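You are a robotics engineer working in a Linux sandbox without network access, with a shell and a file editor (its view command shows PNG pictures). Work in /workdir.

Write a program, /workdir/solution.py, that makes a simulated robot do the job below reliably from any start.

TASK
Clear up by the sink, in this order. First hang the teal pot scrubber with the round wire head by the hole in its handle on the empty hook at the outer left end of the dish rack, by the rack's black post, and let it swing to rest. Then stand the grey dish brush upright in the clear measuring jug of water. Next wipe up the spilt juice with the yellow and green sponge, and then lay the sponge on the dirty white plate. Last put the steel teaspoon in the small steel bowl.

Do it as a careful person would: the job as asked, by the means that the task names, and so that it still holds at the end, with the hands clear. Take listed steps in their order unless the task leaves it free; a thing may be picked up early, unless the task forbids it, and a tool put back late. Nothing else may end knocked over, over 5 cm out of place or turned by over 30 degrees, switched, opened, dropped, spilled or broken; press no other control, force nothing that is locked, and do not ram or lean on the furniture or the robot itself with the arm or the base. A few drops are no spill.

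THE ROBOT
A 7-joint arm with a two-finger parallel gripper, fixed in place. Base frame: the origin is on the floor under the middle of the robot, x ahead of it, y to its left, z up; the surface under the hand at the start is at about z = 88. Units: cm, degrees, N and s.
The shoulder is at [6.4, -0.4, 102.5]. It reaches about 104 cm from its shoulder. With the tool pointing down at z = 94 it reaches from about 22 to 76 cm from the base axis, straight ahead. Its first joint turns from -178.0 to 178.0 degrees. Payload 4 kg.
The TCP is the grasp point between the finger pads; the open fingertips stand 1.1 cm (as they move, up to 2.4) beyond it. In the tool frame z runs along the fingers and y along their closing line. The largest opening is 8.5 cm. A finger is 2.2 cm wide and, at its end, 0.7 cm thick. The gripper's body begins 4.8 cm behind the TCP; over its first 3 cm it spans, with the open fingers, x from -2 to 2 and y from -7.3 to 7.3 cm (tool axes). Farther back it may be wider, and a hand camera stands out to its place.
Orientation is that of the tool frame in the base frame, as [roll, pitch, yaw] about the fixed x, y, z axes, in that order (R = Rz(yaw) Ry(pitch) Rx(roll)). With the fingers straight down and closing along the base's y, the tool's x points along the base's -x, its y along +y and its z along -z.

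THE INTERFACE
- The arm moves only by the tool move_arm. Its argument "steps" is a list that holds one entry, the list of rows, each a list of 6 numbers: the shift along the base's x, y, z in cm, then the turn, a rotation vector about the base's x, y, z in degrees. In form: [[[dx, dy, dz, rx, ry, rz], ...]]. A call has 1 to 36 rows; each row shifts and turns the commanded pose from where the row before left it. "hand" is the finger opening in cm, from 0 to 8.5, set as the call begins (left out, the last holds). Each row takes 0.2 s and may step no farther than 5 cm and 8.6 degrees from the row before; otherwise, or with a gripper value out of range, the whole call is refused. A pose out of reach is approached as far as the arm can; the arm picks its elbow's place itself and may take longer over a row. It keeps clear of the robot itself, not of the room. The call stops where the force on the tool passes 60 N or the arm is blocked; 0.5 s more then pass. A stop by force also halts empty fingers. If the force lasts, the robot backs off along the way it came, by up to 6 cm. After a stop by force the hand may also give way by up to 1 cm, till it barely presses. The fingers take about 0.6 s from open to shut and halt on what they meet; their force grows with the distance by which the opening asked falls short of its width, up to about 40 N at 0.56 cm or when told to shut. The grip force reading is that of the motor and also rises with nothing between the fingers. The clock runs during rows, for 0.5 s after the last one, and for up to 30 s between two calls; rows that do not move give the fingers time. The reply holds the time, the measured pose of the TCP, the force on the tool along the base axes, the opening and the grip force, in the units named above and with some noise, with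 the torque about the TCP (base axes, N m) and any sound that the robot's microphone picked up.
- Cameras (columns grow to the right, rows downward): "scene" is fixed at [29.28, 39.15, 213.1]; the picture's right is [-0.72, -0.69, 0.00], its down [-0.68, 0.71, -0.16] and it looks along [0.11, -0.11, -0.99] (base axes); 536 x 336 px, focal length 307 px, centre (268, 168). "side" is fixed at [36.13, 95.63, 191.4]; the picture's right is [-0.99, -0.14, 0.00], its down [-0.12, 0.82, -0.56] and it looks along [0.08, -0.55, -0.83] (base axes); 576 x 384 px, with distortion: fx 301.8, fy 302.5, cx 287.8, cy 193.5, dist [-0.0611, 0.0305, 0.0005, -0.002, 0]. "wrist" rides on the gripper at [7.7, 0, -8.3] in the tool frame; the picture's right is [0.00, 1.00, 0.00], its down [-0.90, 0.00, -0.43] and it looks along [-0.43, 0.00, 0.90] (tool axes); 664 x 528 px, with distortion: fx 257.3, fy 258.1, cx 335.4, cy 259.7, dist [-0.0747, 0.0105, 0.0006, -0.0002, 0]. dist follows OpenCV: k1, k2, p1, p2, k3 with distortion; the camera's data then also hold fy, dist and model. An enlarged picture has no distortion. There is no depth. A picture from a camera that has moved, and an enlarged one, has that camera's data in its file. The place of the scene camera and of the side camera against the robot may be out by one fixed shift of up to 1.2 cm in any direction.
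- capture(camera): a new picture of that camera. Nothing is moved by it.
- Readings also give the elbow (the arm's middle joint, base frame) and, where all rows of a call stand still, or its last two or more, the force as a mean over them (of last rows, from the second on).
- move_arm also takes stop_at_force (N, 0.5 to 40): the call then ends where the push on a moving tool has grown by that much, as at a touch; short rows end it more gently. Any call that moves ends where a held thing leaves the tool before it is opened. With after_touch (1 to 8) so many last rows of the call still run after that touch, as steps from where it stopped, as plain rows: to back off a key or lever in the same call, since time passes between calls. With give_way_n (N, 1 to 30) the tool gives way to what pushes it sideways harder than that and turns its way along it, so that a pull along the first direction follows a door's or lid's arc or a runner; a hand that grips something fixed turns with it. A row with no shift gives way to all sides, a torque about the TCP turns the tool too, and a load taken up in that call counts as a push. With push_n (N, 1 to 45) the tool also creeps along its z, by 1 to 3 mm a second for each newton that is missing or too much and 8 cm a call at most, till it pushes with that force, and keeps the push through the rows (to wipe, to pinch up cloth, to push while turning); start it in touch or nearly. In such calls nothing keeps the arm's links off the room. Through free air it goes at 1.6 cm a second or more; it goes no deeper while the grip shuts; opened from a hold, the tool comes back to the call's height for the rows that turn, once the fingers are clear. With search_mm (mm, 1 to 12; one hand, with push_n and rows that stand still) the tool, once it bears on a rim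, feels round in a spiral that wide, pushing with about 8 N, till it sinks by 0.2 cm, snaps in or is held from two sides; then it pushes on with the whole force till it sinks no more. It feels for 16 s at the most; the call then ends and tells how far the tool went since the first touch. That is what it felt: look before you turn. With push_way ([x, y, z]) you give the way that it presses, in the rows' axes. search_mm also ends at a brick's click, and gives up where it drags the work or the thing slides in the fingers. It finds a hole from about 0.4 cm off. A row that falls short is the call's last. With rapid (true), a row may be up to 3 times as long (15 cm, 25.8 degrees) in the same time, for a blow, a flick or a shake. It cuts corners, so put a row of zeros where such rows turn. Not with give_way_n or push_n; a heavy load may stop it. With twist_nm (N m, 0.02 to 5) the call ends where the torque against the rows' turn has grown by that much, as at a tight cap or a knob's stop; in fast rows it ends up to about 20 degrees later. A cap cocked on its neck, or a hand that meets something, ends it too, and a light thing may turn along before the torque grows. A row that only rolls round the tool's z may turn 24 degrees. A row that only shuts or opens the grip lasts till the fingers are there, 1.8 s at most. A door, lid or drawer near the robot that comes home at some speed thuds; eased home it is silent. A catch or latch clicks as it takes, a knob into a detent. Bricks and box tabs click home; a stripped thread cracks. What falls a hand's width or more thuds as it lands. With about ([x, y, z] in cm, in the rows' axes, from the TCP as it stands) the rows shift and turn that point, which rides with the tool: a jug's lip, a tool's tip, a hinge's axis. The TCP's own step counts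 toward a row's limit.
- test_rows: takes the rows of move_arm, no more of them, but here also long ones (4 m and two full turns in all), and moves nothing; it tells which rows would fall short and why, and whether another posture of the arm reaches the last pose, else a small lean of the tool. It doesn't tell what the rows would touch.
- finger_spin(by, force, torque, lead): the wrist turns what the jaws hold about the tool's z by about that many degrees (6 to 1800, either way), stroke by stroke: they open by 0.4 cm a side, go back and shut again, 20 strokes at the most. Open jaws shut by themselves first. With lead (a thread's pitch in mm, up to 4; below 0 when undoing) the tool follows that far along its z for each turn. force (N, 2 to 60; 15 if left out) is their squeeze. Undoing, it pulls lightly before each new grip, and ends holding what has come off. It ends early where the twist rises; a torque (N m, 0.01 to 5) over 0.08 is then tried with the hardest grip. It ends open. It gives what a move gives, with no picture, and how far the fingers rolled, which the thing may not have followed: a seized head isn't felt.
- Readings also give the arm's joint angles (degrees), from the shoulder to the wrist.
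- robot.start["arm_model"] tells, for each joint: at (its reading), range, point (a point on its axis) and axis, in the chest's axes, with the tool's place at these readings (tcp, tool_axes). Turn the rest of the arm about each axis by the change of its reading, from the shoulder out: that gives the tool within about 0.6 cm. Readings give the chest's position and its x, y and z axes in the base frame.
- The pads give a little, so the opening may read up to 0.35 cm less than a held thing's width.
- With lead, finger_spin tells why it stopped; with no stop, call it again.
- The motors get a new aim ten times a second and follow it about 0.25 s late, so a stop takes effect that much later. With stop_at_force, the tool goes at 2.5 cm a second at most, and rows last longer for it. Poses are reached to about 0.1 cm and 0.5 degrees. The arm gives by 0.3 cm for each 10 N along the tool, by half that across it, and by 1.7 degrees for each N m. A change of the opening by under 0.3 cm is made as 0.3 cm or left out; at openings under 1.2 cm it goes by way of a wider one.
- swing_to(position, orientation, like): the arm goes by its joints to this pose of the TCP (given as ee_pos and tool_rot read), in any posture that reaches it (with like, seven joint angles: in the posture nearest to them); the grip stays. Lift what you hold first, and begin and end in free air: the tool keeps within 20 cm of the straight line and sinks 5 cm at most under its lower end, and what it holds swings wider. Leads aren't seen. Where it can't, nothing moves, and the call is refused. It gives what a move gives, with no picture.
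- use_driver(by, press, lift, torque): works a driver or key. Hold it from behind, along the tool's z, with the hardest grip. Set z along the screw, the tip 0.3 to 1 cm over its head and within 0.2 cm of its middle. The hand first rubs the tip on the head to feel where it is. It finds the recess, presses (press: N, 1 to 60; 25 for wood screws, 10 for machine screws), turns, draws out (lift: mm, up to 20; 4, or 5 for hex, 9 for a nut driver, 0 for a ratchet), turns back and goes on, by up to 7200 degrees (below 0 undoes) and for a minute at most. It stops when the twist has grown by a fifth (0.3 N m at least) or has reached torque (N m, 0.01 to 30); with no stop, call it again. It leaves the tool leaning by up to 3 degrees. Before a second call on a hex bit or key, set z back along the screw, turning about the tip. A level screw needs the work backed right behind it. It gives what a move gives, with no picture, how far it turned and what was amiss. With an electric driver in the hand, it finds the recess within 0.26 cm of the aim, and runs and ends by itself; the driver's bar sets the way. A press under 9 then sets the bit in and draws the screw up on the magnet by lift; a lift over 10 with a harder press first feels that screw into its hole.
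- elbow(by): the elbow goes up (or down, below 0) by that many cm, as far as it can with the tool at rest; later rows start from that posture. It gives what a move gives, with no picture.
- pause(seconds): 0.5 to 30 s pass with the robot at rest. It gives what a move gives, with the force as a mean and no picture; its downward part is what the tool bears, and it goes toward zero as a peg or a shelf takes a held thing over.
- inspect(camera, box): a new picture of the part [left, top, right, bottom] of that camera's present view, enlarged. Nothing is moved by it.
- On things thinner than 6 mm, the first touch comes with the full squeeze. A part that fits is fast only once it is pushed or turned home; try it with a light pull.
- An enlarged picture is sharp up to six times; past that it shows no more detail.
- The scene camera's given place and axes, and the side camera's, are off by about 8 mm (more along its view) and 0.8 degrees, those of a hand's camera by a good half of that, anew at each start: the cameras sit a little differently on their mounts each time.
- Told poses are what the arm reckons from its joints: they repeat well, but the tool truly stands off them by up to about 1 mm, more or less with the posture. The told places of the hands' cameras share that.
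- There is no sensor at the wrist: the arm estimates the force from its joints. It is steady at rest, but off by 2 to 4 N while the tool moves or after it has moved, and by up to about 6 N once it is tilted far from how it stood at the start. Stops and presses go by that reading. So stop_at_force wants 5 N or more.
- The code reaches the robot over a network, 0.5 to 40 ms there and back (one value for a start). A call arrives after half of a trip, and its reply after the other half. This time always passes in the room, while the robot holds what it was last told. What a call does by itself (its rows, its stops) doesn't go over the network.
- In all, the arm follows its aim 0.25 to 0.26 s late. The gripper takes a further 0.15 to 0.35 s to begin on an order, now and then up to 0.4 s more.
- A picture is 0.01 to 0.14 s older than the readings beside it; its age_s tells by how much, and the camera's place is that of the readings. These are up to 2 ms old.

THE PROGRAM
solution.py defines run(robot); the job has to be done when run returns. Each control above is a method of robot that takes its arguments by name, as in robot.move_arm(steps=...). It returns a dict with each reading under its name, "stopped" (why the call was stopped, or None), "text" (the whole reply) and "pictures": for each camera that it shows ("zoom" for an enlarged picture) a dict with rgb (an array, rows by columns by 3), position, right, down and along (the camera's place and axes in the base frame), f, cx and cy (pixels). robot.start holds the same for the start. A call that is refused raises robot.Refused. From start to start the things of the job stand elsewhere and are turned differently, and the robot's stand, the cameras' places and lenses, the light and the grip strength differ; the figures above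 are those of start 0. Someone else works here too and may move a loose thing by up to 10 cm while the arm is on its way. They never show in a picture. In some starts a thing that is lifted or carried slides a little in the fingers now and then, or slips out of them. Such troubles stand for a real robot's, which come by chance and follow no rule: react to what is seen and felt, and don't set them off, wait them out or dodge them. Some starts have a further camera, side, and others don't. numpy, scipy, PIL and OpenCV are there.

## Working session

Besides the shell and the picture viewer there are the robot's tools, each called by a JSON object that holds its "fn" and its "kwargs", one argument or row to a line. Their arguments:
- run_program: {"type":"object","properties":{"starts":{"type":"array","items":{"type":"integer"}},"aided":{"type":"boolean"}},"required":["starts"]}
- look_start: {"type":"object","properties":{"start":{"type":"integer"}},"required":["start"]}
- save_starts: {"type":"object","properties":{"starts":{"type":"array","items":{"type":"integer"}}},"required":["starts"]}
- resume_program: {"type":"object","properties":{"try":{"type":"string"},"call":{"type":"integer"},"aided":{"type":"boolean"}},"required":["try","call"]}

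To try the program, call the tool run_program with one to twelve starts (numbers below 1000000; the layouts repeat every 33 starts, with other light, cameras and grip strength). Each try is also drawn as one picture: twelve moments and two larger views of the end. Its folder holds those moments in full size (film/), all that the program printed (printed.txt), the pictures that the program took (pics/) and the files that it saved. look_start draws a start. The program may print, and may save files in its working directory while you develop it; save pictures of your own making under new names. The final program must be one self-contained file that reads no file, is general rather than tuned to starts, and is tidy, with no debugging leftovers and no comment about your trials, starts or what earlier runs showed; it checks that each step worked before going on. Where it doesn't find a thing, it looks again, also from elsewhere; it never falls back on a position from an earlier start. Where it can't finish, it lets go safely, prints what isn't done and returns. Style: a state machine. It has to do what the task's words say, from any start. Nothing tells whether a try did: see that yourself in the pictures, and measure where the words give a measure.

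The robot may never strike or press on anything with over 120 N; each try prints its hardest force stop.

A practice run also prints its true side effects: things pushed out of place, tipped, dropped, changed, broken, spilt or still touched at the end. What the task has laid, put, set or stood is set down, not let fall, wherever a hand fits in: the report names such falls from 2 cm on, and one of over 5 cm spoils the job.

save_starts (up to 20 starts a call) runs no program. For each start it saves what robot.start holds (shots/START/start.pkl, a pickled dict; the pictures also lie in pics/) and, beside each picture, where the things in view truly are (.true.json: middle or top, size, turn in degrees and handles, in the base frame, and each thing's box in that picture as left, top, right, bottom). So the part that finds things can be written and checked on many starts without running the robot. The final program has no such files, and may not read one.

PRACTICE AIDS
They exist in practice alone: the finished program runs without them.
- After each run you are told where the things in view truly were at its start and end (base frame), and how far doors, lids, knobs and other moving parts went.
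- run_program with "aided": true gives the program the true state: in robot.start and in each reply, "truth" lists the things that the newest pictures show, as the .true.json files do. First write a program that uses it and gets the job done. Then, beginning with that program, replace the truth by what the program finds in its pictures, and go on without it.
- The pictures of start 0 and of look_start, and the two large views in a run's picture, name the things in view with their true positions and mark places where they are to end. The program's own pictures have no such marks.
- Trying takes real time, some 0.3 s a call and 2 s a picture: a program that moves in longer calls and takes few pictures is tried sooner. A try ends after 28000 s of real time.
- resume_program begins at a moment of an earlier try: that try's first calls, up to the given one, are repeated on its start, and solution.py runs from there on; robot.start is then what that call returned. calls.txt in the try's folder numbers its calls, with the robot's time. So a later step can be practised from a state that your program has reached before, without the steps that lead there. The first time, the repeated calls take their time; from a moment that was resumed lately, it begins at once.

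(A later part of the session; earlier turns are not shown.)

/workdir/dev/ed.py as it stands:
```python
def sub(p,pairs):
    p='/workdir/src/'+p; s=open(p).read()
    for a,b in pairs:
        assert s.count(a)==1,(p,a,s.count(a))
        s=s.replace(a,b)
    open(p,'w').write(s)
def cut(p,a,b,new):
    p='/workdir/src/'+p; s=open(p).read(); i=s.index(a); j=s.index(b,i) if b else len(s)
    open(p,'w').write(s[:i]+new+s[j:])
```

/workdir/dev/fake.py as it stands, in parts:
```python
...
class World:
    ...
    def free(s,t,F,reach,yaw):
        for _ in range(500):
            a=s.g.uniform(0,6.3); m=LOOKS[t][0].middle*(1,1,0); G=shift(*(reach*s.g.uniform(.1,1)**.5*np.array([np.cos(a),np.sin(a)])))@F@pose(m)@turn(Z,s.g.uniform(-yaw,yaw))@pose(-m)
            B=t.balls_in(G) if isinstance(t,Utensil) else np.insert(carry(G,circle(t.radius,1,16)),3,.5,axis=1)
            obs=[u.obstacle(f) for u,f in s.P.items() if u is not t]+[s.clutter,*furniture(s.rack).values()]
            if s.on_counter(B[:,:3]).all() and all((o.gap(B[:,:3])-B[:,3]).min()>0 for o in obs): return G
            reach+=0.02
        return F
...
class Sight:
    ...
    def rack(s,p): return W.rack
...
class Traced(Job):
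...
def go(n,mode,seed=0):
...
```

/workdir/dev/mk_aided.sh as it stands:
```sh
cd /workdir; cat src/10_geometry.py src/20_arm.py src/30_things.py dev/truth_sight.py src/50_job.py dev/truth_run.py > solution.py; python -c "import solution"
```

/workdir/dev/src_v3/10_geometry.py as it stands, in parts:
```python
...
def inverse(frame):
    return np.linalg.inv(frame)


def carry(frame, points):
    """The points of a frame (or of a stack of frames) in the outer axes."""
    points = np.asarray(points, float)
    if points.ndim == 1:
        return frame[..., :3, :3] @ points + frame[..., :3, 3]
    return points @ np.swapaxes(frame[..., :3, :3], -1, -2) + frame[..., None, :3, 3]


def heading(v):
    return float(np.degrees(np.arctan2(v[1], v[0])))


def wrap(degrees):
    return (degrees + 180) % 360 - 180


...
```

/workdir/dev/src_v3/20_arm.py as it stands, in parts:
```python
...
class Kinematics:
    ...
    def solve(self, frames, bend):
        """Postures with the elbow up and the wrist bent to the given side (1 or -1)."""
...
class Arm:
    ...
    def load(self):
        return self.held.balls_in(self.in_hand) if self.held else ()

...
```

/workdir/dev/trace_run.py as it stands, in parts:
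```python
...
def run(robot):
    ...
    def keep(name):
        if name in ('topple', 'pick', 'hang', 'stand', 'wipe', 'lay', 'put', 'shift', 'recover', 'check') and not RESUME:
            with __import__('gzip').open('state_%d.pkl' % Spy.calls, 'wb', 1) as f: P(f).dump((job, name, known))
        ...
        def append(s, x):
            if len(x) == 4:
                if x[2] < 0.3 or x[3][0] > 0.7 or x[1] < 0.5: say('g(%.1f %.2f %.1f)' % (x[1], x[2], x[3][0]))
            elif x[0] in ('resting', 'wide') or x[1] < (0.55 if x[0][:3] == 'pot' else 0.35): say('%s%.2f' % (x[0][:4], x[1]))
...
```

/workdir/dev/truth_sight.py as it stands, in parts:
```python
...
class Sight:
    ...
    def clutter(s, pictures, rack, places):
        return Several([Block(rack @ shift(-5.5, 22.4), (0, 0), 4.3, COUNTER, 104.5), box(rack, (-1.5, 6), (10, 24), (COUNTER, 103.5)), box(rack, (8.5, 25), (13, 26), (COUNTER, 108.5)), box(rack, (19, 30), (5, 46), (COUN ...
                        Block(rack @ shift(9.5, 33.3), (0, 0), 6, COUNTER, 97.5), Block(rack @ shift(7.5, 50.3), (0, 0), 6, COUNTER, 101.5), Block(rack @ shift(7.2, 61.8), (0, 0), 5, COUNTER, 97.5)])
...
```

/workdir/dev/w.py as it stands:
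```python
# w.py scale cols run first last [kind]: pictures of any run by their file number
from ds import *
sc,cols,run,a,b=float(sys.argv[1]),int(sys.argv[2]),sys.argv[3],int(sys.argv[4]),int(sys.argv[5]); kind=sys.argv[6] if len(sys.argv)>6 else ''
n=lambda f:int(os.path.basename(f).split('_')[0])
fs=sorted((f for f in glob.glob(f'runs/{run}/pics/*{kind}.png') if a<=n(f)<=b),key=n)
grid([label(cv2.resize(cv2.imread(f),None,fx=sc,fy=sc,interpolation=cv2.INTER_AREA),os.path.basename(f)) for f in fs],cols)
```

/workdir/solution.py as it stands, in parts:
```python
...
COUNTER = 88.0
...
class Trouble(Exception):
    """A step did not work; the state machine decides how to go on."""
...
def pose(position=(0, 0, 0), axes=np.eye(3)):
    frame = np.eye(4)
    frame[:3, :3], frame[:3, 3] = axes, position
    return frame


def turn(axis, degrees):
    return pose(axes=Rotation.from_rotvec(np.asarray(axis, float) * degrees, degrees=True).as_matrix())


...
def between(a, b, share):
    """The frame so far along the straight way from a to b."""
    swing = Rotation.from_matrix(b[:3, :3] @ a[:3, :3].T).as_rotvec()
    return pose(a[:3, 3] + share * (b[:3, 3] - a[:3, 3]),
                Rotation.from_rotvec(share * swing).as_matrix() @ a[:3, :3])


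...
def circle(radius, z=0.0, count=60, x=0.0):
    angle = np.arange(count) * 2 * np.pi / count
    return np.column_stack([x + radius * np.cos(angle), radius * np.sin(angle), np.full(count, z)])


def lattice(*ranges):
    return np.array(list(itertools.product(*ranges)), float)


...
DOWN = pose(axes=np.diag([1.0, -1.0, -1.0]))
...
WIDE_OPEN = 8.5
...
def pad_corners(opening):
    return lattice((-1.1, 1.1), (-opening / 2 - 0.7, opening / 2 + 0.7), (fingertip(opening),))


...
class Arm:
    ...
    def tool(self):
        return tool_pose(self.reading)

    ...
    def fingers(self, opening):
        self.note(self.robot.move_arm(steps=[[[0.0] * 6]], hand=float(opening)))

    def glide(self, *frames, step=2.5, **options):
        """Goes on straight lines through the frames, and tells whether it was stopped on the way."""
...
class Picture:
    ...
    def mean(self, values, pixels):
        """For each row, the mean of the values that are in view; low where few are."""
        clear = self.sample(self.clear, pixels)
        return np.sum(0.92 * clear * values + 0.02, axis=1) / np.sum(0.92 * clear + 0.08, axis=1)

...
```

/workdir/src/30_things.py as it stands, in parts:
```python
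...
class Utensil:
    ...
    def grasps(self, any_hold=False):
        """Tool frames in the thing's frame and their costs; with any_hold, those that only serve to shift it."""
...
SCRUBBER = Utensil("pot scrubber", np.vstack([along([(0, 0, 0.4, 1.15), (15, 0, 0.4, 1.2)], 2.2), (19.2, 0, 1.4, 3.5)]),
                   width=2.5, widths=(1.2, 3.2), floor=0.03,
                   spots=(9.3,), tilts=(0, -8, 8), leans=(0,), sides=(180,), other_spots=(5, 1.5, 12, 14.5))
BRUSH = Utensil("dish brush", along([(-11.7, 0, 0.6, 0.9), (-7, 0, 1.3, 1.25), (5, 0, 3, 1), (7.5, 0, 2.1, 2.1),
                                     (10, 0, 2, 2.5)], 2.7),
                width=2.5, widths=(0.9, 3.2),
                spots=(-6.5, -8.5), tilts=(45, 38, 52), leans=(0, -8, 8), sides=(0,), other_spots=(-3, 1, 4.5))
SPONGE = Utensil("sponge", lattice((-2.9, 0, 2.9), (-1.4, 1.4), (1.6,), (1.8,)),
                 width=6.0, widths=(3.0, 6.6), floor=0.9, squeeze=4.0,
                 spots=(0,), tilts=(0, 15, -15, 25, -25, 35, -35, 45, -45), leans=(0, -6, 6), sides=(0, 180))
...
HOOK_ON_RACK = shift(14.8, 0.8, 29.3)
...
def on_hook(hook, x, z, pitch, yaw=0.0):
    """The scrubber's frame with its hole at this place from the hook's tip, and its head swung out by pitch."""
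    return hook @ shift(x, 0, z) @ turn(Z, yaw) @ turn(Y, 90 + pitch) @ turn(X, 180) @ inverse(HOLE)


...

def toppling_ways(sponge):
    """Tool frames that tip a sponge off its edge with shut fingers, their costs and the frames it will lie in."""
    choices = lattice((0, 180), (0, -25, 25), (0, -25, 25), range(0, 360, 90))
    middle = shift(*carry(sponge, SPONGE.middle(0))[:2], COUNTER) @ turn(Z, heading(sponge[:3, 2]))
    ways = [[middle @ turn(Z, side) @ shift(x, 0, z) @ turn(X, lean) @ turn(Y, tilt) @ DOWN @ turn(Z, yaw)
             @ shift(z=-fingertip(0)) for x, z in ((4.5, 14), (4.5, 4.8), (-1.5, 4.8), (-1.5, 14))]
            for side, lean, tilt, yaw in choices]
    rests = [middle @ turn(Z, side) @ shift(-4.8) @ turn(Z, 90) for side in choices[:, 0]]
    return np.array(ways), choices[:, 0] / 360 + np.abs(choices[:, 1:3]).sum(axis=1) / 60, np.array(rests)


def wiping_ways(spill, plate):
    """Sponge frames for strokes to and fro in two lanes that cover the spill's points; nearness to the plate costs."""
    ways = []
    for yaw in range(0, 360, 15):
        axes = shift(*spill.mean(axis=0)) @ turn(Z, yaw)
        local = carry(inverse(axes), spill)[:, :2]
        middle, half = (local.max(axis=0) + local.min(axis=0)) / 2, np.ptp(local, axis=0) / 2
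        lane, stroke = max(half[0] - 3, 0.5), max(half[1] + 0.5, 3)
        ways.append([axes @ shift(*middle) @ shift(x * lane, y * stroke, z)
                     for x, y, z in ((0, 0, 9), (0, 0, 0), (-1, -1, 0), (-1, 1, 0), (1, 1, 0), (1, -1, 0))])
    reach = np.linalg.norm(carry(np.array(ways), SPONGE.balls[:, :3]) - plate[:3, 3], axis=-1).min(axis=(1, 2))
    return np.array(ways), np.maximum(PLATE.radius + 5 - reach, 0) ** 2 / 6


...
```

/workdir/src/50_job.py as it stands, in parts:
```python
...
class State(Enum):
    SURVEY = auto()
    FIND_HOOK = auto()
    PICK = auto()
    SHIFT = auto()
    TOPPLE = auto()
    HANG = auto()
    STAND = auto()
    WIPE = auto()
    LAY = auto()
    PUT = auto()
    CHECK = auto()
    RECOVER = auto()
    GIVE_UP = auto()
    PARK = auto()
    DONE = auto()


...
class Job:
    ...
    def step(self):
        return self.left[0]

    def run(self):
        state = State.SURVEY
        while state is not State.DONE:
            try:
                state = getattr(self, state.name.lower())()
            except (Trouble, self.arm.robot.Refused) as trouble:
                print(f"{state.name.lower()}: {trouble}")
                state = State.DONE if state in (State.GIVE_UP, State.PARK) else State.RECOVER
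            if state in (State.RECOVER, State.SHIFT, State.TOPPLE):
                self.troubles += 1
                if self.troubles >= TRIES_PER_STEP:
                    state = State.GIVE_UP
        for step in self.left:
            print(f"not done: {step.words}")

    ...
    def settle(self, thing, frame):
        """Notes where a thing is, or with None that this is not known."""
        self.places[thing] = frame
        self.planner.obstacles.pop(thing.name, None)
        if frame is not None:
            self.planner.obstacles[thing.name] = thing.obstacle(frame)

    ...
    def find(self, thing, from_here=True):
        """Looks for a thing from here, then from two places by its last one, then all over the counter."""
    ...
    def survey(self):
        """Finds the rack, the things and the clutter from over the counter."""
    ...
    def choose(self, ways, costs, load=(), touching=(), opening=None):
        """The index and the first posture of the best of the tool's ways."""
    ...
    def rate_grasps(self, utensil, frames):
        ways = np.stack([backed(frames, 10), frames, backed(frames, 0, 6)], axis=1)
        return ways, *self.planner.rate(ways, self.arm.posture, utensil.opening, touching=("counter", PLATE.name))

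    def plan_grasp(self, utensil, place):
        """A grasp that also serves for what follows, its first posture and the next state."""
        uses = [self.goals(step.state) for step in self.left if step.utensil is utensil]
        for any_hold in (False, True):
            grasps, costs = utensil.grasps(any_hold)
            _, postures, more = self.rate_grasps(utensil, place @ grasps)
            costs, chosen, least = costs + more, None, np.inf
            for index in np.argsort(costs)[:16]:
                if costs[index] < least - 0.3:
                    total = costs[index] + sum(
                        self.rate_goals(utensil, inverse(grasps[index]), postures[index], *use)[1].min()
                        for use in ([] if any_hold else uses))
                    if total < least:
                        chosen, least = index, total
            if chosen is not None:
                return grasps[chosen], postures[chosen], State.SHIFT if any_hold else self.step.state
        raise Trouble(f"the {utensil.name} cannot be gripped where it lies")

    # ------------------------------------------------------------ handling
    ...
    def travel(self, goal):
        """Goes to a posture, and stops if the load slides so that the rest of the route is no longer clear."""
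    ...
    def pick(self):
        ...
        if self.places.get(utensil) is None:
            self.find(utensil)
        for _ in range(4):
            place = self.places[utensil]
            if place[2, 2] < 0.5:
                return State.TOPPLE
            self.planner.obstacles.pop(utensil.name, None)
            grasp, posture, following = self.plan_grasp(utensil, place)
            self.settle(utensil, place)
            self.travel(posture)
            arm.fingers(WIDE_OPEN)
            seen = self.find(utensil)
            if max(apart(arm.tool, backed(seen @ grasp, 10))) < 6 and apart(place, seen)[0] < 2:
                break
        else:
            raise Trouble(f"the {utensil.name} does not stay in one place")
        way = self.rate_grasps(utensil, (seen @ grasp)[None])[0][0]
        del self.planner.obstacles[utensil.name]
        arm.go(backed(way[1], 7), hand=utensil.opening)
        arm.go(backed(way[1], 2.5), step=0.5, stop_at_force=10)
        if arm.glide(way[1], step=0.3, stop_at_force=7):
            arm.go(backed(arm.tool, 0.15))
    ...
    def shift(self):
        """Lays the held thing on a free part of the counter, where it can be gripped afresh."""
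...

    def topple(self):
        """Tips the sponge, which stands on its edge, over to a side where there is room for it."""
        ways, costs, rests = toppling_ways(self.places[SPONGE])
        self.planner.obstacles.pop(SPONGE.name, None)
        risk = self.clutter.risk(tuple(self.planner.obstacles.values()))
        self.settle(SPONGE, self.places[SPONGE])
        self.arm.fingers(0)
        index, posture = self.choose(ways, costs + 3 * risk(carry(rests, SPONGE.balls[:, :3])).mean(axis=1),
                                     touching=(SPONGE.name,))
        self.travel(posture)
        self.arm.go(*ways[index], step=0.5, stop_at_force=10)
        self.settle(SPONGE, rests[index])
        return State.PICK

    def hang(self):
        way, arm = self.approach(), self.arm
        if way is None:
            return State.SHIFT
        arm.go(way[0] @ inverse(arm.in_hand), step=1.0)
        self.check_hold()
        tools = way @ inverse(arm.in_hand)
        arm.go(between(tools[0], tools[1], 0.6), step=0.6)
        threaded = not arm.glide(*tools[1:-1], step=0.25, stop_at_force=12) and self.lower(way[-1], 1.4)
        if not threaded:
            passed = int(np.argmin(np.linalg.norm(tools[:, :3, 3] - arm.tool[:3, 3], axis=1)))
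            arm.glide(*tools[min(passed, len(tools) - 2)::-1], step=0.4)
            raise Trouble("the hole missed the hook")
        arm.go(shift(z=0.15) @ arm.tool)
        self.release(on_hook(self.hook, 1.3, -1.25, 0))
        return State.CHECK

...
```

View /workdir/view/a.png

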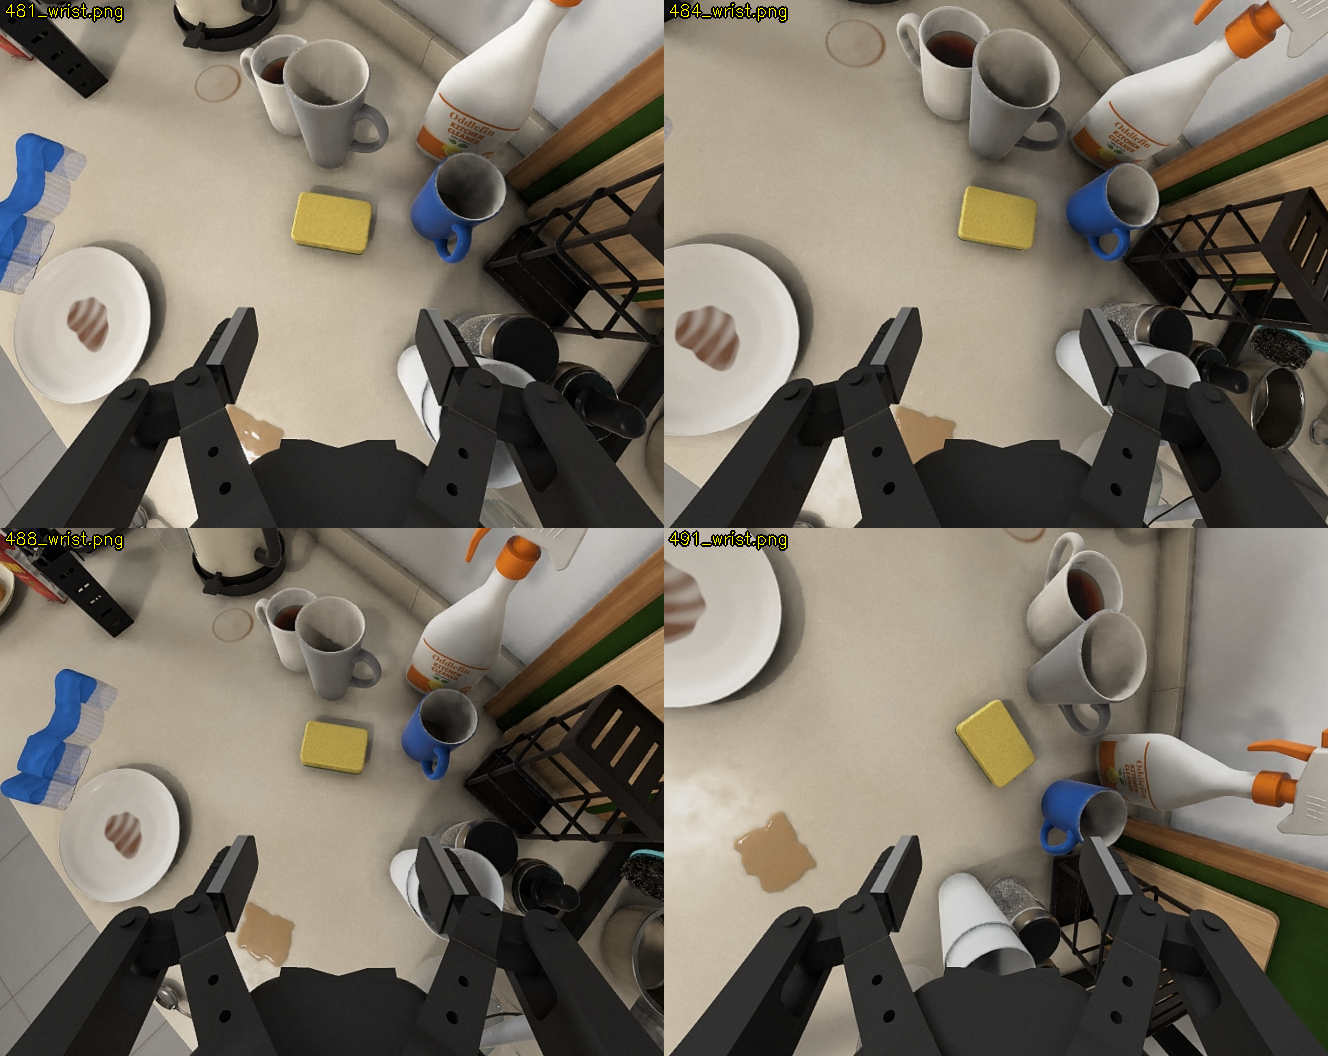

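```bash
cd /workdir/dev; cat fake.py; cat ed.py; cat mk_dev.sh; cat header.py
```

```text
# kinematic stand-in for the robot: checks planning and the state machine offline.  fake.py mode starts...
import sys,pickle,time,glob,io,contextlib,os; sys.path[:0]=['/workdir','/workdir/dev']
from room import things,frame as roomframe
from ds import *
class World:
    class Refused(Exception): pass
    def __init__(s,n,mode,seed):
        s.start=pickle.load(open(f'/workdir/shots/{n}/start.pkl','rb')); s.k=Kinematics(s.start); s.g=g=np.random.default_rng([n,seed]); s.mode=mode
        s.q=np.radians(s.start['joint angles']); s.w=8.5; s.clock=0; T=things(n); s.calls=0; s.rack=true_frame(T,'rack'); s.out=[]
        s.P={t:true_frame(T,t.name) for t in THINGS.values()}
        if s.P[JUG] is None: s.P[JUG]=s.rack@shift(g.uniform(-19,-7),g.uniform(-5,5))@turn(Z,g.uniform(0,360))
        s.P[BEAKER]=s.rack@shift(-5.5,22.4); r=s.rack
        s.clutter=Several([box(r,(-1.5,6),(10,24),(COUNTER,103.5)),box(r,(8.5,25),(13,26),(COUNTER,108.5)),Block(r@shift(9.5,33.3),(0,0),6,COUNTER,97.5),Block(r@shift(7.5,50.3),(0,0),6,COUNTER,101.5),Block(r@shift(7.2,61.8),(0,0),5,COUNTER,97.5)])
        s.held=None; s.slip=None
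        for t in THINGS.values():
            if t.name.split()[-1] in mode: s.P[t]=s.free(t,s.P[t],10,30)
    def on_counter(s,pts):
        x,y,_=np.moveaxis(carry(inverse(s.rack),pts),-1,0); return (x>-43)&(y>-8)&(x<20)&(y<75)
    def free(s,t,F,reach,yaw):
        for _ in range(500):
            a=s.g.uniform(0,6.3); m=LOOKS[t][0].middle*(1,1,0); G=shift(*(reach*s.g.uniform(.1,1)**.5*np.array([np.cos(a),np.sin(a)])))@F@pose(m)@turn(Z,s.g.uniform(-yaw,yaw))@pose(-m)
            B=t.balls_in(G) if isinstance(t,Utensil) else np.insert(carry(G,circle(t.radius,1,16)),3,.5,axis=1)
            obs=[u.obstacle(f) for u,f in s.P.items() if u is not t]+[s.clutter,*furniture(s.rack).values()]
            if s.on_counter(B[:,:3]).all() and all((o.gap(B[:,:3])-B[:,3]).min()>0 for o in obs): return G
            reach+=0.02
        return F
    tool=property(lambda s:s.k.forward(s.q[None])[0][0])
    def rd(s,stopped=None):
        F=s.tool; s.calls+=1
        if s.held and s.slip is not None and s.calls>s.slip:
            t=s.held; G=F@s.in_hand; s.P[t]=s.free(t,shift(*G[:2,3],COUNTER)@turn(Z,heading(G[:3,0])),4,40); s.held=None; s.w=0; s.out.append('slip'); s.slip=None
        return {'ee_pos':F[:3,3],'tool_rot':Rotation.from_matrix(F[:3,:3]).as_euler('xyz',degrees=True),'joint angles':np.degrees(s.q),'grip_width':s.w,'finger_force':30,'stopped':stopped,'clock':s.clock}
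    def pause(s,seconds): s.clock+=seconds; return s.rd()
    def move_arm(s,steps,hand=None,stop_at_force=None):
        u=s.job.step.utensil if s.job.left else None
        if hand is not None:
            if u and hand==u.squeeze and not s.held:
                s.held=u; s.in_hand=inverse(s.tool)@s.P[u]; s.w=u.width if u.squeeze==0 else u.squeeze+.15
                s.slip=s.calls+s.g.integers(2,5) if 'slip' in s.mode and s.g.random()<.4 else None
            else:
                s.w=hand
                if s.held: s.P[s.held]=s.tool@s.in_hand; s.held=None
        F=s.tool
        for r in steps[0]:
            assert np.linalg.norm(r[:3])<=5 and np.linalg.norm(r[3:])<=8.6
            F=pose(F[:3,3]+r[:3],Rotation.from_rotvec(r[3:],degrees=True).as_matrix()@F[:3,:3]); q,ok=s.k.track(F[None],s.q[None]); s.q=q[0]; s.clock+=.2
            if not ok[0] and s.out[-1:]!=['short']: s.out.append('short')
        s.clock+=.5
        return s.rd('as much as was asked' if stop_at_force==5 else None)
    def swing_to(s,position,orientation,like):
        s.clock+=0.6+0.05*np.abs(np.array(like)-np.degrees(s.q)).max(); s.q=np.radians(like); return s.rd()
class Clutter(Clutter):
    def __init__(s,p,middle,rack): s.plan=Plan([],middle,70,1.); x,y,_=np.moveaxis(carry(inverse(rack),s.plan.points),-1,0); s.top=(x>-43)&(y>-8)
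    def forget(s,o): pass
    def gap(s,p): return W.clutter.gap(p)
    def bare(s,p):
        obs=[u.obstacle(f) for u,f in W.P0.items()]+[W.clutter]
        return np.all(W.on_counter(p)&(np.min([o.gap(p) for o in obs],axis=0)>1),axis=1)
class Sight:
    def __init__(s,robot,arm):
        sc=robot.start['pictures']['scene']; p,d=np.array(sc['position']),np.array(sc['along']); s.middle=p+d*(COUNTER-p[2])/d[2]
    def picture(s): return type('P',(),{})()
    def enlarged(s,*a): pass
    def rack(s,p): return W.rack
    def locate(s,t,p=None): return W.P[t]
    search=locate
    def gone(s,*a): return False
    def spill(s,p): return carry(W.rack@shift(-27,30.8),circle(4.2))
    def traces(s,p): return None
    def hook(s,p,g): return W.rack@HOOK_ON_RACK
    def hold(s,u,h): return h
    def hanging(s,h): return on_hook(h,1.3,-1.25,0)
    def resting(s,u,v,p): return W.P[u] if np.linalg.norm((W.P[u]-p)[:2,3])<12 else None
import vis; vis.Sight=Sight; vis.Clutter=Clutter
class Traced(Job):
    def rate_goals(s,u,h,near,*a):
        p,c=Job.rate_goals(s,u,h,near,*a)
        if s.arm.held and os.environ.get('V'): W.out.append('%s %.1f(%d)'%(s.step.state.name,c.min(),np.isfinite(c).sum()))
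        return p,c
    def shift(s): W.out.append('SHIFT '+s.step.utensil.name); return Job.shift(s)
def go(n,mode,seed=0):
    global W
    W=World(n,mode,seed); W.P0=dict(W.P); W.job=job=Traced(W); b=io.StringIO()
    with contextlib.redirect_stdout(b): job.run()
    L=[l for l in b.getvalue().splitlines() if 'slipped' not in l]; L=[l for i,l in enumerate(L) if l not in L[:i] and not(l.startswith('not done') and L[i-1].startswith('not done'))]
    o=[x for x in W.out if x!='slip']
    if os.environ.get('T'): o.append('clock %.0f calls %d'%(W.clock,W.calls))
    if L or o: print(n,seed,' '.join(o[:8]),'|','; '.join(L),flush=True)
    return W
if __name__=='__main__':
    mode,seed=sys.argv[1],int(sys.argv[2])
    for n in eval(sys.argv[3]): go(n,mode,seed)
def sub(p,pairs):
    p='/workdir/src/'+p; s=open(p).read()
    for a,b in pairs:
        assert s.count(a)==1,(p,a,s.count(a))
        s=s.replace(a,b)
    open(p,'w').write(s)
def cut(p,a,b,new):
    p='/workdir/src/'+p; s=open(p).read(); i=s.index(a); j=s.index(b,i) if b else len(s)
    open(p,'w').write(s[:i]+new+s[j:])
# mk_dev.sh [run call [experiment.py]]
cd /workdir; (cat src/*.py; [ -n "$1" ] && echo "RESUME = ('$1', $2)"; [ -n "$3" ] && cat dev/$3; cat dev/trace_run.py) > solution.py; python -c "import solution"
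"""Clears up by the sink: hangs the pot scrubber, stands the dish brush in the jug, wipes up the juice,
lays the sponge on the plate and puts the teaspoon in the steel bowl.

Everything is found by fitting outlines and colours to pictures of the hand's camera. Lengths are in cm,
angles in degrees and frames are 4 x 4 matrices in the robot's base frame, unless something else is said.
"""
```

```bash
cd /workdir/dev; export OMP_NUM_THREADS=1 OPENBLAS_NUM_THREADS=1; head -12 vis.py; (timeout 560 python fake.py none 0 "range(33)" > /tmp/f0.txt 2>&1 &); timeout 560 python fake.py sponge 1 "range(33)" > /tmp/f1.txt 2>&1; sleep 5; echo none; cat /tmp/f0.txt; echo sponge; cat /tmp/f1.txt
```

```text
import sys,glob,json,pickle,os
sys.path.insert(0,'/workdir/dev')
os.chdir('/workdir')
_src=''.join(open(f).read() for f in sorted(glob.glob('src/*.py')))
exec(compile(_src,'all','exec'),globals())
def data(f):
    f=f.replace('.png','').replace('.json','')
    c=json.load(open(f+'.json')); c={k:(np.array(v) if isinstance(v,list) else v) for k,v in c.items()}
    c['rgb']=cv2.imread(f+'.png')[...,::-1].copy(); return c
def shot(s): return data(glob.glob(f'shots/{s}/pics/*wrist.png')[0])
def canvas(p,sc=2,gamma=0.7):
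    im=(255*np.clip((np.exp(p.light)-16)/255,0,1)**gamma).astype(np.uint8)[...,::-1]
none
1 0 SHIFT dish brush | 
4 0 SHIFT dish brush | 
6 0 SHIFT dish brush | 
21 0 SHIFT dish brush | 
26 0 SHIFT dish brush | 
sponge
1 1 SHIFT dish brush | 
4 1 SHIFT dish brush | 
5 1  | pick: the sponge cannot be gripped where it lies; not done: wipe up the juice
6 1 SHIFT dish brush | 
12 1  | pick: the sponge cannot be gripped where it lies; not done: wipe up the juice
21 1 SHIFT dish brush | 
26 1 SHIFT dish brush | 
32 1  | pick: the sponge cannot be gripped where it lies; not done: wipe up the juice
```

```bash
cd /workdir/dev; export OMP_NUM_THREADS=1 OPENBLAS_NUM_THREADS=1; cat > t60.py <<'E'
import fake
from fake import *
import collections
res=[]
for n in range(33):
    W=World(n,'none',0); fake.W=W; W.P0=dict(W.P); W.job=job=Traced(W); job.survey(); job.hook=W.rack@HOOK_ON_RACK
    job.left=job.left[2:]
    for t in (SCRUBBER,BRUSH): job.settle(t,None); W.P.pop(t)
    job.planner.obstacles.pop('sponge')
    P0=W.P[SPONGE]; bad=[]
    for k in range(12):
        P=W.free(SPONGE,P0,10,30)
        g,c=SPONGE.grasps(True)
        if not np.isfinite(job.rate_grasps(SPONGE,P@g)[2]).any():
            able=job.arm.kinematics.solve(P@g,1)[1]
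            r=P[:2,3]-job.arm.kinematics.shoulder[:2]
            bad.append('%.0f/%.0f%s'%(np.linalg.norm(r),abs(wrap(2*(heading(r)-heading(P[:3,0])))/2),'c' if able.any() else 'R'))
    r=P0[:2,3]-job.arm.kinematics.shoulder[:2]
    print(n,'dist %.0f ang %.0f'%(np.linalg.norm(r),abs(wrap(2*(heading(r)-heading(P0[:3,0])))/2)),np.round(carry(inverse(W.rack),P0[:3,3])[:2]),bad,flush=True)
E
python t60.py
```

```text
0 dist 63 ang 43 [-15.  32.] ['71/14c']
1 dist 68 ang 52 [-16.  40.] ['73/76c', '73/60c']
2 dist 70 ang 30 [-11.  32.] []
3 dist 75 ang 14 [-10.  50.] []
4 dist 54 ang 54 [-8. 36.] ['62/46c']
5 dist 66 ang 40 [-15.  32.] []
6 dist 77 ang 26 [-14.  52.] ['84/50c']
7 dist 70 ang 2 [-13.  51.] []
8 dist 72 ang 9 [-21.  50.] []
9 dist 69 ang 49 [-15.  32.] ['76/16c', '79/72R']
10 dist 63 ang 43 [-15.  32.] []
11 dist 61 ang 38 [-15.  32.] ['66/4c']
12 dist 56 ang 67 [-17.  29.] []
13 dist 69 ang 39 [-11.  48.] []
14 dist 57 ang 35 [-15.  32.] []
15 dist 60 ang 39 [-15.  32.] ['67/13c']
16 dist 63 ang 43 [-15.  32.] []
17 dist 63 ang 43 [-15.  32.] []
18 dist 63 ang 43 [-15.  32.] []
19 dist 64 ang 44 [-18.  38.] []
20 dist 63 ang 42 [-15.  32.] []
21 dist 68 ang 38 [-8. 33.] ['73/14c', '73/37c']
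22 dist 63 ang 43 [-15.  32.] []
23 dist 63 ang 43 [-15.  32.] []
24 dist 63 ang 43 [-15.  32.] []
25 dist 46 ang 23 [-15.  32.] []
26 dist 72 ang 73 [-8. 37.] ['68/84c', '69/88c', '77/85R', '73/44c', '67/87c']
27 dist 78 ang 10 [-12.  55.] []
28 dist 64 ang 36 [-16.  30.] ['73/14c', '71/64c', '63/68c']
29 dist 46 ang 23 [-15.  32.] ['55/11c']
30 dist 57 ang 35 [-15.  32.] []
31 dist 87 ang 12 [-10.  56.] ['91/42c']
32 dist 84 ang 35 [-7. 50.] ['92/44R', '85/68R', '89/54R']
```

```bash
cd /workdir/dev; export OMP_NUM_THREADS=1 OPENBLAS_NUM_THREADS=1; cat > /tmp/e.py <<'E'
import sys; sys.path.insert(0,'/workdir/dev')
from ed import *
cut('30_things.py','def toppling_ways','def wiping_ways','''def shut_hands():
    """Tool frames, upright and slanting, whose shut fingertips reach down to the origin, and their costs."""
    choices = lattice(range(0, 360, 45), (0, 25, 45), range(0, 360, 90))
    choices, frames = choices[(choices[:, 1] > 0) | (choices[:, 0] < 90)], []
    for side, slant, roll in choices:
        frame = turn(Z, side) @ turn(Y, slant) @ DOWN @ turn(Z, roll)
        corners = carry(frame, pad_corners(0))
        frames.append(pose(-corners[corners[:, 2] < corners[:, 2].min() + 0.01].mean(axis=0)) @ frame)
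    return np.array(frames), choices[:, 1] / 60


def toppling_paths(sponge):
    """For either side, the frame that a sponge on its edge falls into and the fingertips' paths that tip it so."""
    middle = shift(*carry(sponge, SPONGE.middle(0))[:2], COUNTER) @ turn(Z, heading(sponge[:3, 2]))
    return [(side @ shift(-4.8) @ turn(Z, 90), [carry(side, [(5, 0, 14), (5, 0, 4.6), (-1.5, 0, 4.6), (-1.5, 0, 14)])])
            for side in (middle, middle @ turn(Z, 180))]


def dragging_paths(utensil, place):
    """For each direction, the frame that a thing is drawn to and the paths of fingertips that lie on its back."""
    spots = carry(place, [utensil.middle(spot) for spot in utensil.spots[:1] + utensil.other_spots])
    return [(pose(pull) @ place, [spot + [6 * Z, 0 * Z, pull, pull + 6 * Z] for spot in spots])
            for pull in circle(6, count=12)]


''')
cut('50_job.py','    def topple(self):','    def hang(self):','''    def reach_for_nudge(self, choices):
        """Takes the shut fingers to the path that leaves the step's utensil best placed; returns the tool's way."""
        utensil, place = self.step.utensil, self.places[self.step.utensil]
        self.settle(utensil, None)
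        risk, grasps = self.clutter.risk(tuple(self.planner.obstacles.values())), utensil.grasps(True)[0]
        (hands, slants), ways, costs, rests = shut_hands(), [], [], []
        for rest, paths in choices:
            cost = (10 * risk(carry(rest, utensil.balls[:, :3])).max()
                    + min(self.rate_grasps(utensil, rest @ grasps)[2].min(), 3))
            for path in paths:
                ways.extend(np.stack([pose(point) @ hands for point in path], axis=1))
                costs.extend(cost + slants)
                rests.extend([rest] * len(hands))
        self.arm.fingers(0)
        index, posture = self.choose(ways, np.array(costs), touching=("counter",))
        self.settle(utensil, place)
        self.travel(posture)
        self.settle(utensil, rests[index])
        return ways[index]

    def topple(self):
        """Tips the sponge, which stands on its edge, over to a side where there is room for it."""
        self.arm.go(*self.reach_for_nudge(toppling_paths(self.places[SPONGE])), step=0.5, stop_at_force=10)
        return State.PICK

    def drag(self):
        """Draws a thing that cannot be gripped where it lies toward the open counter."""
        utensil, arm = self.step.utensil, self.arm
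        over, on, drawn, off = self.reach_for_nudge(dragging_paths(utensil, self.find(utensil, from_here=False)))
        arm.go(over, between(over, on, 0.6), step=0.5, stop_at_force=8)
        arm.glide(shift(z=-0.2) @ on, step=0.15, stop_at_force=5)
        arm.glide(shift(z=arm.tool[2, 3] - on[2, 3]) @ drawn, step=0.4, stop_at_force=15)
        arm.go(off)
        return State.PICK

''')
sub('50_job.py',[("    TOPPLE = auto()\n","    TOPPLE = auto()\n    DRAG = auto()\n"),
("(State.RECOVER, State.SHIFT, State.TOPPLE):","(State.RECOVER, State.SHIFT, State.TOPPLE, State.DRAG):"),
('''        raise Trouble(f"the {utensil.name} cannot be gripped where it lies")
''','''        return None, None, State.DRAG
'''),
('''            self.settle(utensil, place)
            self.travel(posture)
            arm.fingers(WIDE_OPEN)
''','''            self.settle(utensil, place)
            if grasp is None:
                return following
            self.travel(posture)
            arm.fingers(WIDE_OPEN)
'''),
])
E
python /tmp/e.py
cat > exp_topple2.py <<'E'
START = '/workdir/shots/158/start.pkl'
def EXPERIMENT(job, known, say):
    job.left.pop(0)
    def find_hook():
        job.hook = job.rack @ HOOK_ON_RACK; job.settle(SCRUBBER, on_hook(job.hook, 1.3, -1.25, 0))
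        return State.CHECK
    job.find_hook = find_hook
_tw = toppling_paths
def toppling_paths(sponge):
    return _tw(sponge)[1:]
E
cd ..; sed -i "s/if name in ('topple', 'pick'/if name in ('drag', 'topple', 'pick'/" dev/trace_run.py; (cat src/*.py dev/exp_topple2.py dev/trace_run.py) > solution.py; python -c "import solution"; cd dev; sed -i "s/    def shift(s): W.out/    def drag(s):\n        t0=time.time(); u=s.step.utensil; r=Job.drag(s); W.out.append('DRAG %s %.0fs'%(u.name,time.time()-t0)); W.P[u]=s.places[u]; return r\n    def shift(s): W.out/" fake.py; timeout 500 python fake.py sponge 1 "[5,12,32]"
```

```text
5 1 DRAG sponge 2s | 
12 1 DRAG sponge 2s | 
32 1 DRAG sponge 2s | 
```

{"fn": "resume_program", "kwargs": {
  "try": "048_start158",
  "call": 408,
  "aided": true
}}

```text
start 158: the program ran to its end; ended at 762 s after 104 calls; force stops 0; side effects: none; picture: runs/053_start158/film.png
truly, at the start (base frame, cm): pot scrubber middle [22.9, -31.5, 89.4], turned -90.0 degrees; can opener hook top [13.0, -81.0, 116.7], turned 180.0 degrees; dish brush middle [68.7, -61.5, 90.0], turned -177.0 degrees; sponge middle [48.9, -57.3, 89.6]; lunch plate middle [69.1, -31.8, 89.0], turned 147.0 degrees; teaspoon middle [42.1, -23.1, 88.7], turned 15.0 degrees; steel bowl middle [0.0, -76.6, 90.7], turned -180.0 degrees; measuring jug middle [17.9, -50.8, 95.2], turned -174.0 degrees; plastic beaker middle [34.6, -59.5, 97.7], turned 180.0 degrees; plastic beaker middle [34.6, -59.5, 94.3], turned 180.0 degrees
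truly, at the end (base frame, cm): pot scrubber middle [13.0, -80.8, 105.3], turned -4.0 degrees; can opener hook top [13.0, -81.0, 116.7], turned 180.0 degrees; dish brush middle [20.6, -52.9, 99.7], turned 117.0 degrees; sponge middle [69.1, -31.9, 90.2]; lunch plate middle [69.1, -31.8, 89.0], turned 147.0 degrees; teaspoon middle [-2.8, -75.1, 91.9], turned 12.0 degrees; steel bowl middle [-0.1, -75.1, 90.7], turned 173.0 degrees; patterned bowl middle [-0.9, -74.6, 127.3], turned 4.0 degrees; rice bowl middle [3.2, -74.6, 128.1], turned -156.0 degrees; marbled dish middle [-6.8, -75.3, 128.6], turned 6.0 degrees; ribbed glass middle [-15.0, -79.4, 130.3], turned -180.0 degrees; measuring jug middle [17.9, -50.7, 95.2], turned -174.0 degrees
truly, parts that move: spray bottle trigger turns from 0 (shut) to 20 (open) degrees: -0 at the start, -0 to -0 on the way, -0 at the end; cutlery drawer slides from 0 (shut) to 420 (open) mm: 0 at the start, 0 to 0 on the way, 0 at the end; utensil drawer slides from 0 (shut) to 420 (open) mm: 0 at the start, 0 to 0 on the way, 0 at the end; tea drawer slides from 0 (shut) to 420 (open) mm: 0 at the start, 0 to 0 on the way, 0 at the end; tap spout turns from 0 (shut) to 35 (open) degrees: 0 at the start, 0 to 0 on the way, 0 at the end; tap lever turns from 0 (shut) to 48 (open) degrees: 0 at the start, 0 to 0 on the way, 0 at the end
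SURVEY@0 scrubber? brush? sponge!1.1,0 FIND_HOOK@11 CHECK@11 rest0.51 PICK@13 TOPPLE@13 PICK@18 DRAG@18 PICK@26 DRAG@26 PICK@36 WIPE@49 CHECK@61 LAY@63 CHECK@72 rest0.73 PICK@75 PUT@87 g(0.0 0.06 10.9) CHECK@98 rest0.53 PARK@100 tilt 58 clock 762 cpu 28
```

```bash
cd /workdir/dev; sed -n '/^4[0-9][0-9]\|^5[0-9][0-9]/p' ../runs/053_start158/calls.txt | sed -n 18,60p | cut -c1-200; ls ../runs/053_start158/pics | grep png | tr '\n' ' '; python - <<'E'
import json
T=json.load(open('/workdir/runs/053_start158/trail.json'))
for t in T:
    if 17<t['call']<50: print(t['call'],t['name'],[round(x,1) for x in t.get('f',[])],t.get('stopped'))
L=json.load(open('/workdir/runs/053_start158/log2.json'))
for l in L: print(l['stack'][1:4], l['truth'].get('sponge',{}).get('centre'))
E
```

```text
417 566.0 s swing_to
418 568.0 s swing_to
419 568.0 s capture
420 580.8 s swing_to
421 580.8 s capture
422 583.0 s move_arm
423 585.3 s swing_to
424 587.4 s swing_to
425 595.9 s move_arm
426 599.6 s move_arm
427 601.5 s swing_to
428 601.5 s capture
429 603.4 s move_arm
430 605.6 s swing_to
431 607.9 s move_arm
432 611.7 s move_arm
433 615.2 s move_arm
434 616.4 s move_arm
435 618.3 s swing_to
436 620.4 s swing_to
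437 620.4 s capture
438 622.3 s move_arm
439 625.2 s swing_to
440 627.4 s swing_to
441 629.6 s move_arm
442 633.5 s move_arm
443 637.2 s move_arm
444 638.4 s move_arm
445 640.5 s swing_to
446 642.5 s swing_to
447 644.7 s swing_to
448 646.2 s swing_to
449 647.7 s move_arm
450 647.7 s capture
451 650.6 s move_arm
452 653.1 s move_arm
453 655.4 s move_arm
454 655.4 s capture
455 657.3 s move_arm
456 658.3 s pause
457 659.8 s move_arm
458 662.2 s swing_to
459 664.3 s swing_to
461_wrist.png 464_wrist.png 467_wrist.png 469_wrist.png 477_wrist.png 487_wrist.png 501_wrist.png 505_wrist.png 512_wrist.png 523_wrist.png 529_wrist.png 535_wrist.png 541_wrist.png 545_wrist.png 556_wrist.png 561_wrist.png 18 move_arm [-0.4, -1.1, 1.4] None
19 swing_to [-0.9, -1.0, -0.5] None
21 move_arm [-1.3, -1.0, -0.5] None
22 swing_to [0.0, -1.4, 2.4] None
23 move_arm [-0.6, -0.7, 1.8] None
24 move_arm [-0.7, -1.4, 6.3] stopped in row 17: the force on the tool changed by as much as was asked; the commanded pose now lies on the row's line, as far along as the tool got
25 move_arm [-0.1, -3.9, 4.1] None
26 move_arm [-0.9, -0.9, -0.1] None
27 swing_to [-0.8, -0.3, 1.5] None
28 swing_to [-1.0, -1.2, 1.9] None
30 move_arm [-0.8, -1.2, 1.8] None
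31 swing_to [-1.3, -0.9, 1.9] None
32 swing_to [-0.1, -1.5, 1.4] None
33 move_arm [-1.1, -0.7, 0.6] None
34 move_arm [-0.9, -1.1, 5.3] stopped in row 17: the force on the tool changed by as much as was asked; the commanded pose now lies on the row's line, as far along as the tool got
35 move_arm [-0.9, -3.0, 5.2] None
36 move_arm [-0.1, -0.7, 1.2] None
37 swing_to [-0.2, -1.3, 1.0] None
38 swing_to [-0.7, -0.6, 0.8] None
39 swing_to [0.6, -0.5, 1.6] None
40 swing_to [-1.2, -2.2, -0.5] None
41 move_arm [-0.3, -0.7, 1.6] None
43 move_arm [-1.9, -0.9, 0.3] None
44 move_arm [-0.1, -1.2, 2.0] None
45 move_arm [0.9, -1.6, 2.3] None
47 move_arm [-0.7, 0.5, 4.1] None
48 pause [-1.2, -0.1, 3.7] None
49 move_arm [-1.5, -1.3, 2.5] None
['g', 'run', 'run'] [52.7, -60.4, 91.3]
['g', 'run', 'run'] [52.7, -60.4, 91.3]
['g', 'run', 'run'] [52.7, -60.4, 91.3]
['is_in_vessel', 'check', 'g'] [52.7, -60.4, 91.3]
['g', 'find', 'drag'] [55.5, -64.3, 89.6]
['g', 'find', 'drag'] [55.4, -58.5, 89.6]
['g', 'find', 'pick'] [55.3, -52.6, 89.6]
['confirm', 'pick', 'g'] [55.3, -52.6, 89.6]
['g', 'find', 'wipe'] [62.1, -21.3, 109.6]
['is_wiped', 'check', 'g'] [40.8, -30.3, 105.3]
['confirm', 'set_down', 'lay'] [69.3, -32.0, 90.3]
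['is_in_vessel', 'check', 'g'] [69.1, -31.9, 90.2]
['g', 'find', 'pick'] [69.1, -31.9, 90.2]
['confirm', 'pick', 'g'] [69.1, -31.9, 90.2]
['confirm', 'set_down', 'put'] [69.1, -31.9, 90.2]
['is_in_vessel', 'check', 'g'] [69.1, -31.9, 90.2]
```

View /workdir/runs/053_start158/film.png

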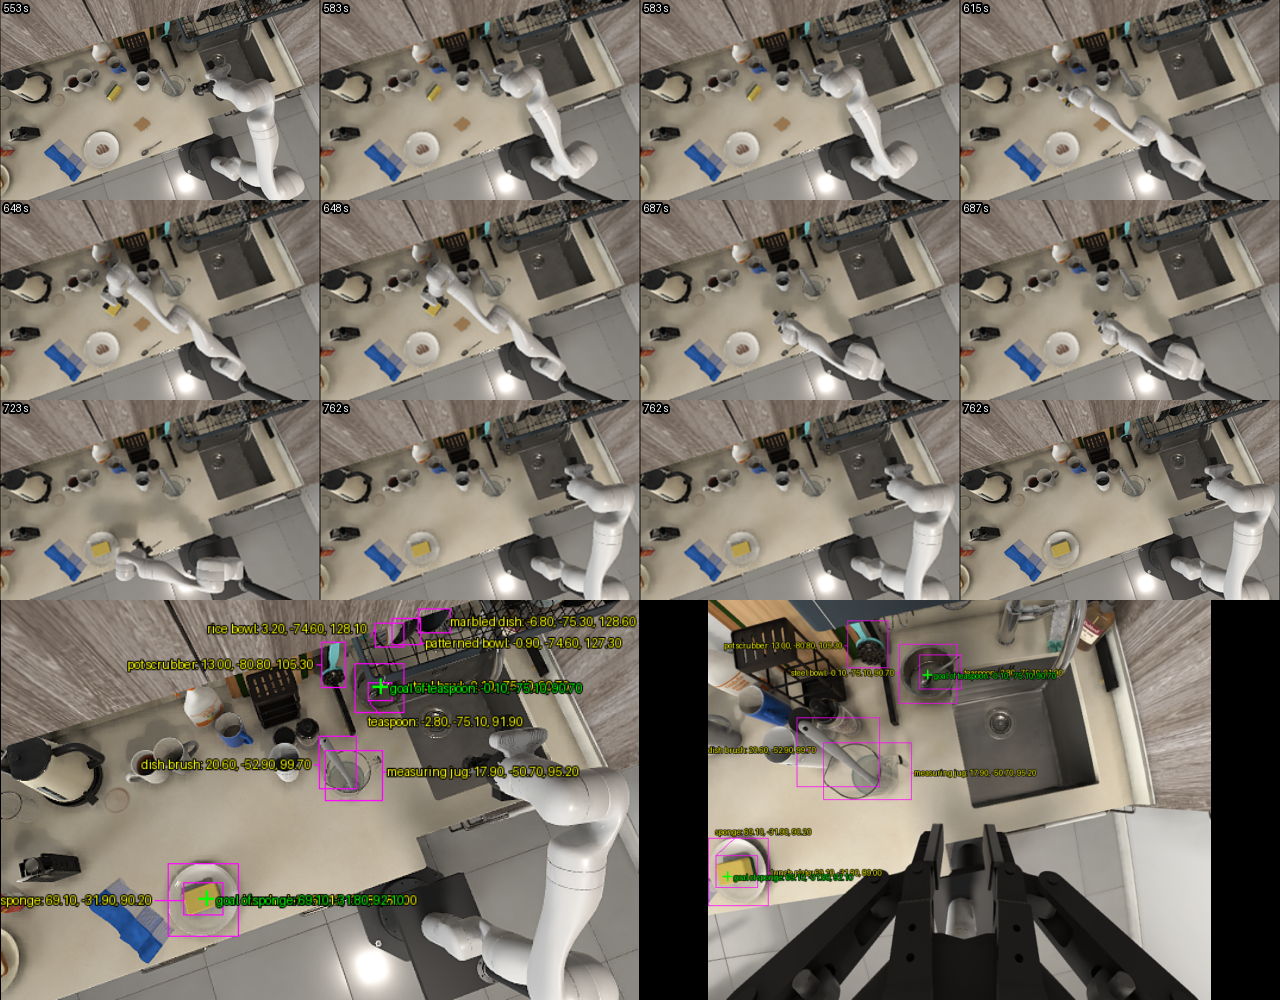

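```bash
cd /workdir/dev; python - <<'E'
import json
T=json.load(open('/workdir/runs/053_start158/trail.json'))
for t in T:
    if 84<t['call']<101: print(t['call'],t['name'],[round(x,1) for x in t.get('f',[])],round(t.get('opening',0),1),(t.get('stopped') or '')[:30])
L=json.load(open('/workdir/runs/053_start158/log2.json'))
for l in L: print(l['stack'][1:4], l['truth'].get('steel bowl',{}).get('centre'), l['truth'].get('teaspoon',{}).get('centre'), l['places'].get('steel bowl') and [round(r[3],1) for r in l['places']['steel bowl']])
E
python w.py 1 2 053_start158 545 561
```

```text
85 move_arm [-0.9, -1.1, 2.2] 0.7 
86 pause [-0.9, -1.2, 2.3] 0.7 
87 move_arm [-0.3, 0.3, 0.7] 0.6 
88 swing_to [-0.9, 1.5, 0.9] 0.6 
89 swing_to [0.7, -0.7, 1.2] 0.6 
90 swing_to [-0.2, 0.8, 0.8] 0.6 
91 swing_to [-0.4, -0.5, 2.7] 0.6 
92 move_arm [0.1, 0.2, 0.9] 0.6 
93 move_arm [-0.3, -0.1, 3.7] 0.6 
94 move_arm [-0.6, 0.1, 8.3] 0.6 
96 move_arm [0.2, -0.6, 4.8] 2.0 
97 move_arm [-0.1, -0.9, 5.5] 2.8 
98 move_arm [-1.8, -0.3, 2.3] 2.8 
99 swing_to [0.1, -1.7, 1.3] 2.8 
['g', 'run', 'run'] [0.0, -76.6, 90.7] [42.1, -23.1, 88.7] None
['g', 'run', 'run'] [0.0, -76.6, 90.7] [42.1, -23.1, 88.7] None
['g', 'run', 'run'] [0.0, -76.6, 90.7] [42.1, -23.1, 88.7] None
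['is_in_vessel', 'check', 'g'] [0.0, -76.6, 90.7] [42.1, -23.1, 88.7] [-0.5, -76.7, 88.0, 1.0]
['g', 'find', 'drag'] [0.0, -76.6, 90.7] [42.1, -23.1, 88.7] [-0.5, -76.7, 88.0, 1.0]
['g', 'find', 'drag'] [0.0, -76.6, 90.7] [42.1, -23.1, 88.7] [-0.5, -76.7, 88.0, 1.0]
['g', 'find', 'pick'] [0.0, -76.6, 90.7] [42.1, -23.1, 88.7] [-0.5, -76.7, 88.0, 1.0]
['confirm', 'pick', 'g'] [0.0, -76.6, 90.7] [42.1, -23.1, 88.7] [-0.5, -76.7, 88.0, 1.0]
['g', 'find', 'wipe'] [0.0, -76.6, 90.7] [42.1, -23.1, 88.7] [-0.5, -76.7, 88.0, 1.0]
['is_wiped', 'check', 'g'] [0.0, -76.6, 90.7] [42.1, -23.1, 88.7] [-0.5, -76.7, 88.0, 1.0]
['confirm', 'set_down', 'lay'] [0.0, -76.6, 90.7] [42.1, -23.1, 88.7] [-0.5, -76.7, 88.0, 1.0]
['is_in_vessel', 'check', 'g'] [0.0, -76.6, 90.7] [42.1, -23.1, 88.7] [-0.5, -76.7, 88.0, 1.0]
['g', 'find', 'pick'] [0.0, -76.6, 90.7] [42.1, -23.1, 88.7] [-0.5, -76.7, 88.0, 1.0]
['confirm', 'pick', 'g'] [0.0, -76.6, 90.7] [42.1, -23.1, 88.7] [-0.5, -76.7, 88.0, 1.0]
['confirm', 'set_down', 'put'] [0.0, -76.5, 90.7] [-3.0, -76.5, 92.4] [-0.5, -76.7, 88.0, 1.0]
['is_in_vessel', 'check', 'g'] [-0.1, -75.1, 90.7] [-2.8, -75.1, 91.9] [-0.5, -76.7, 88.0, 1.0]
```

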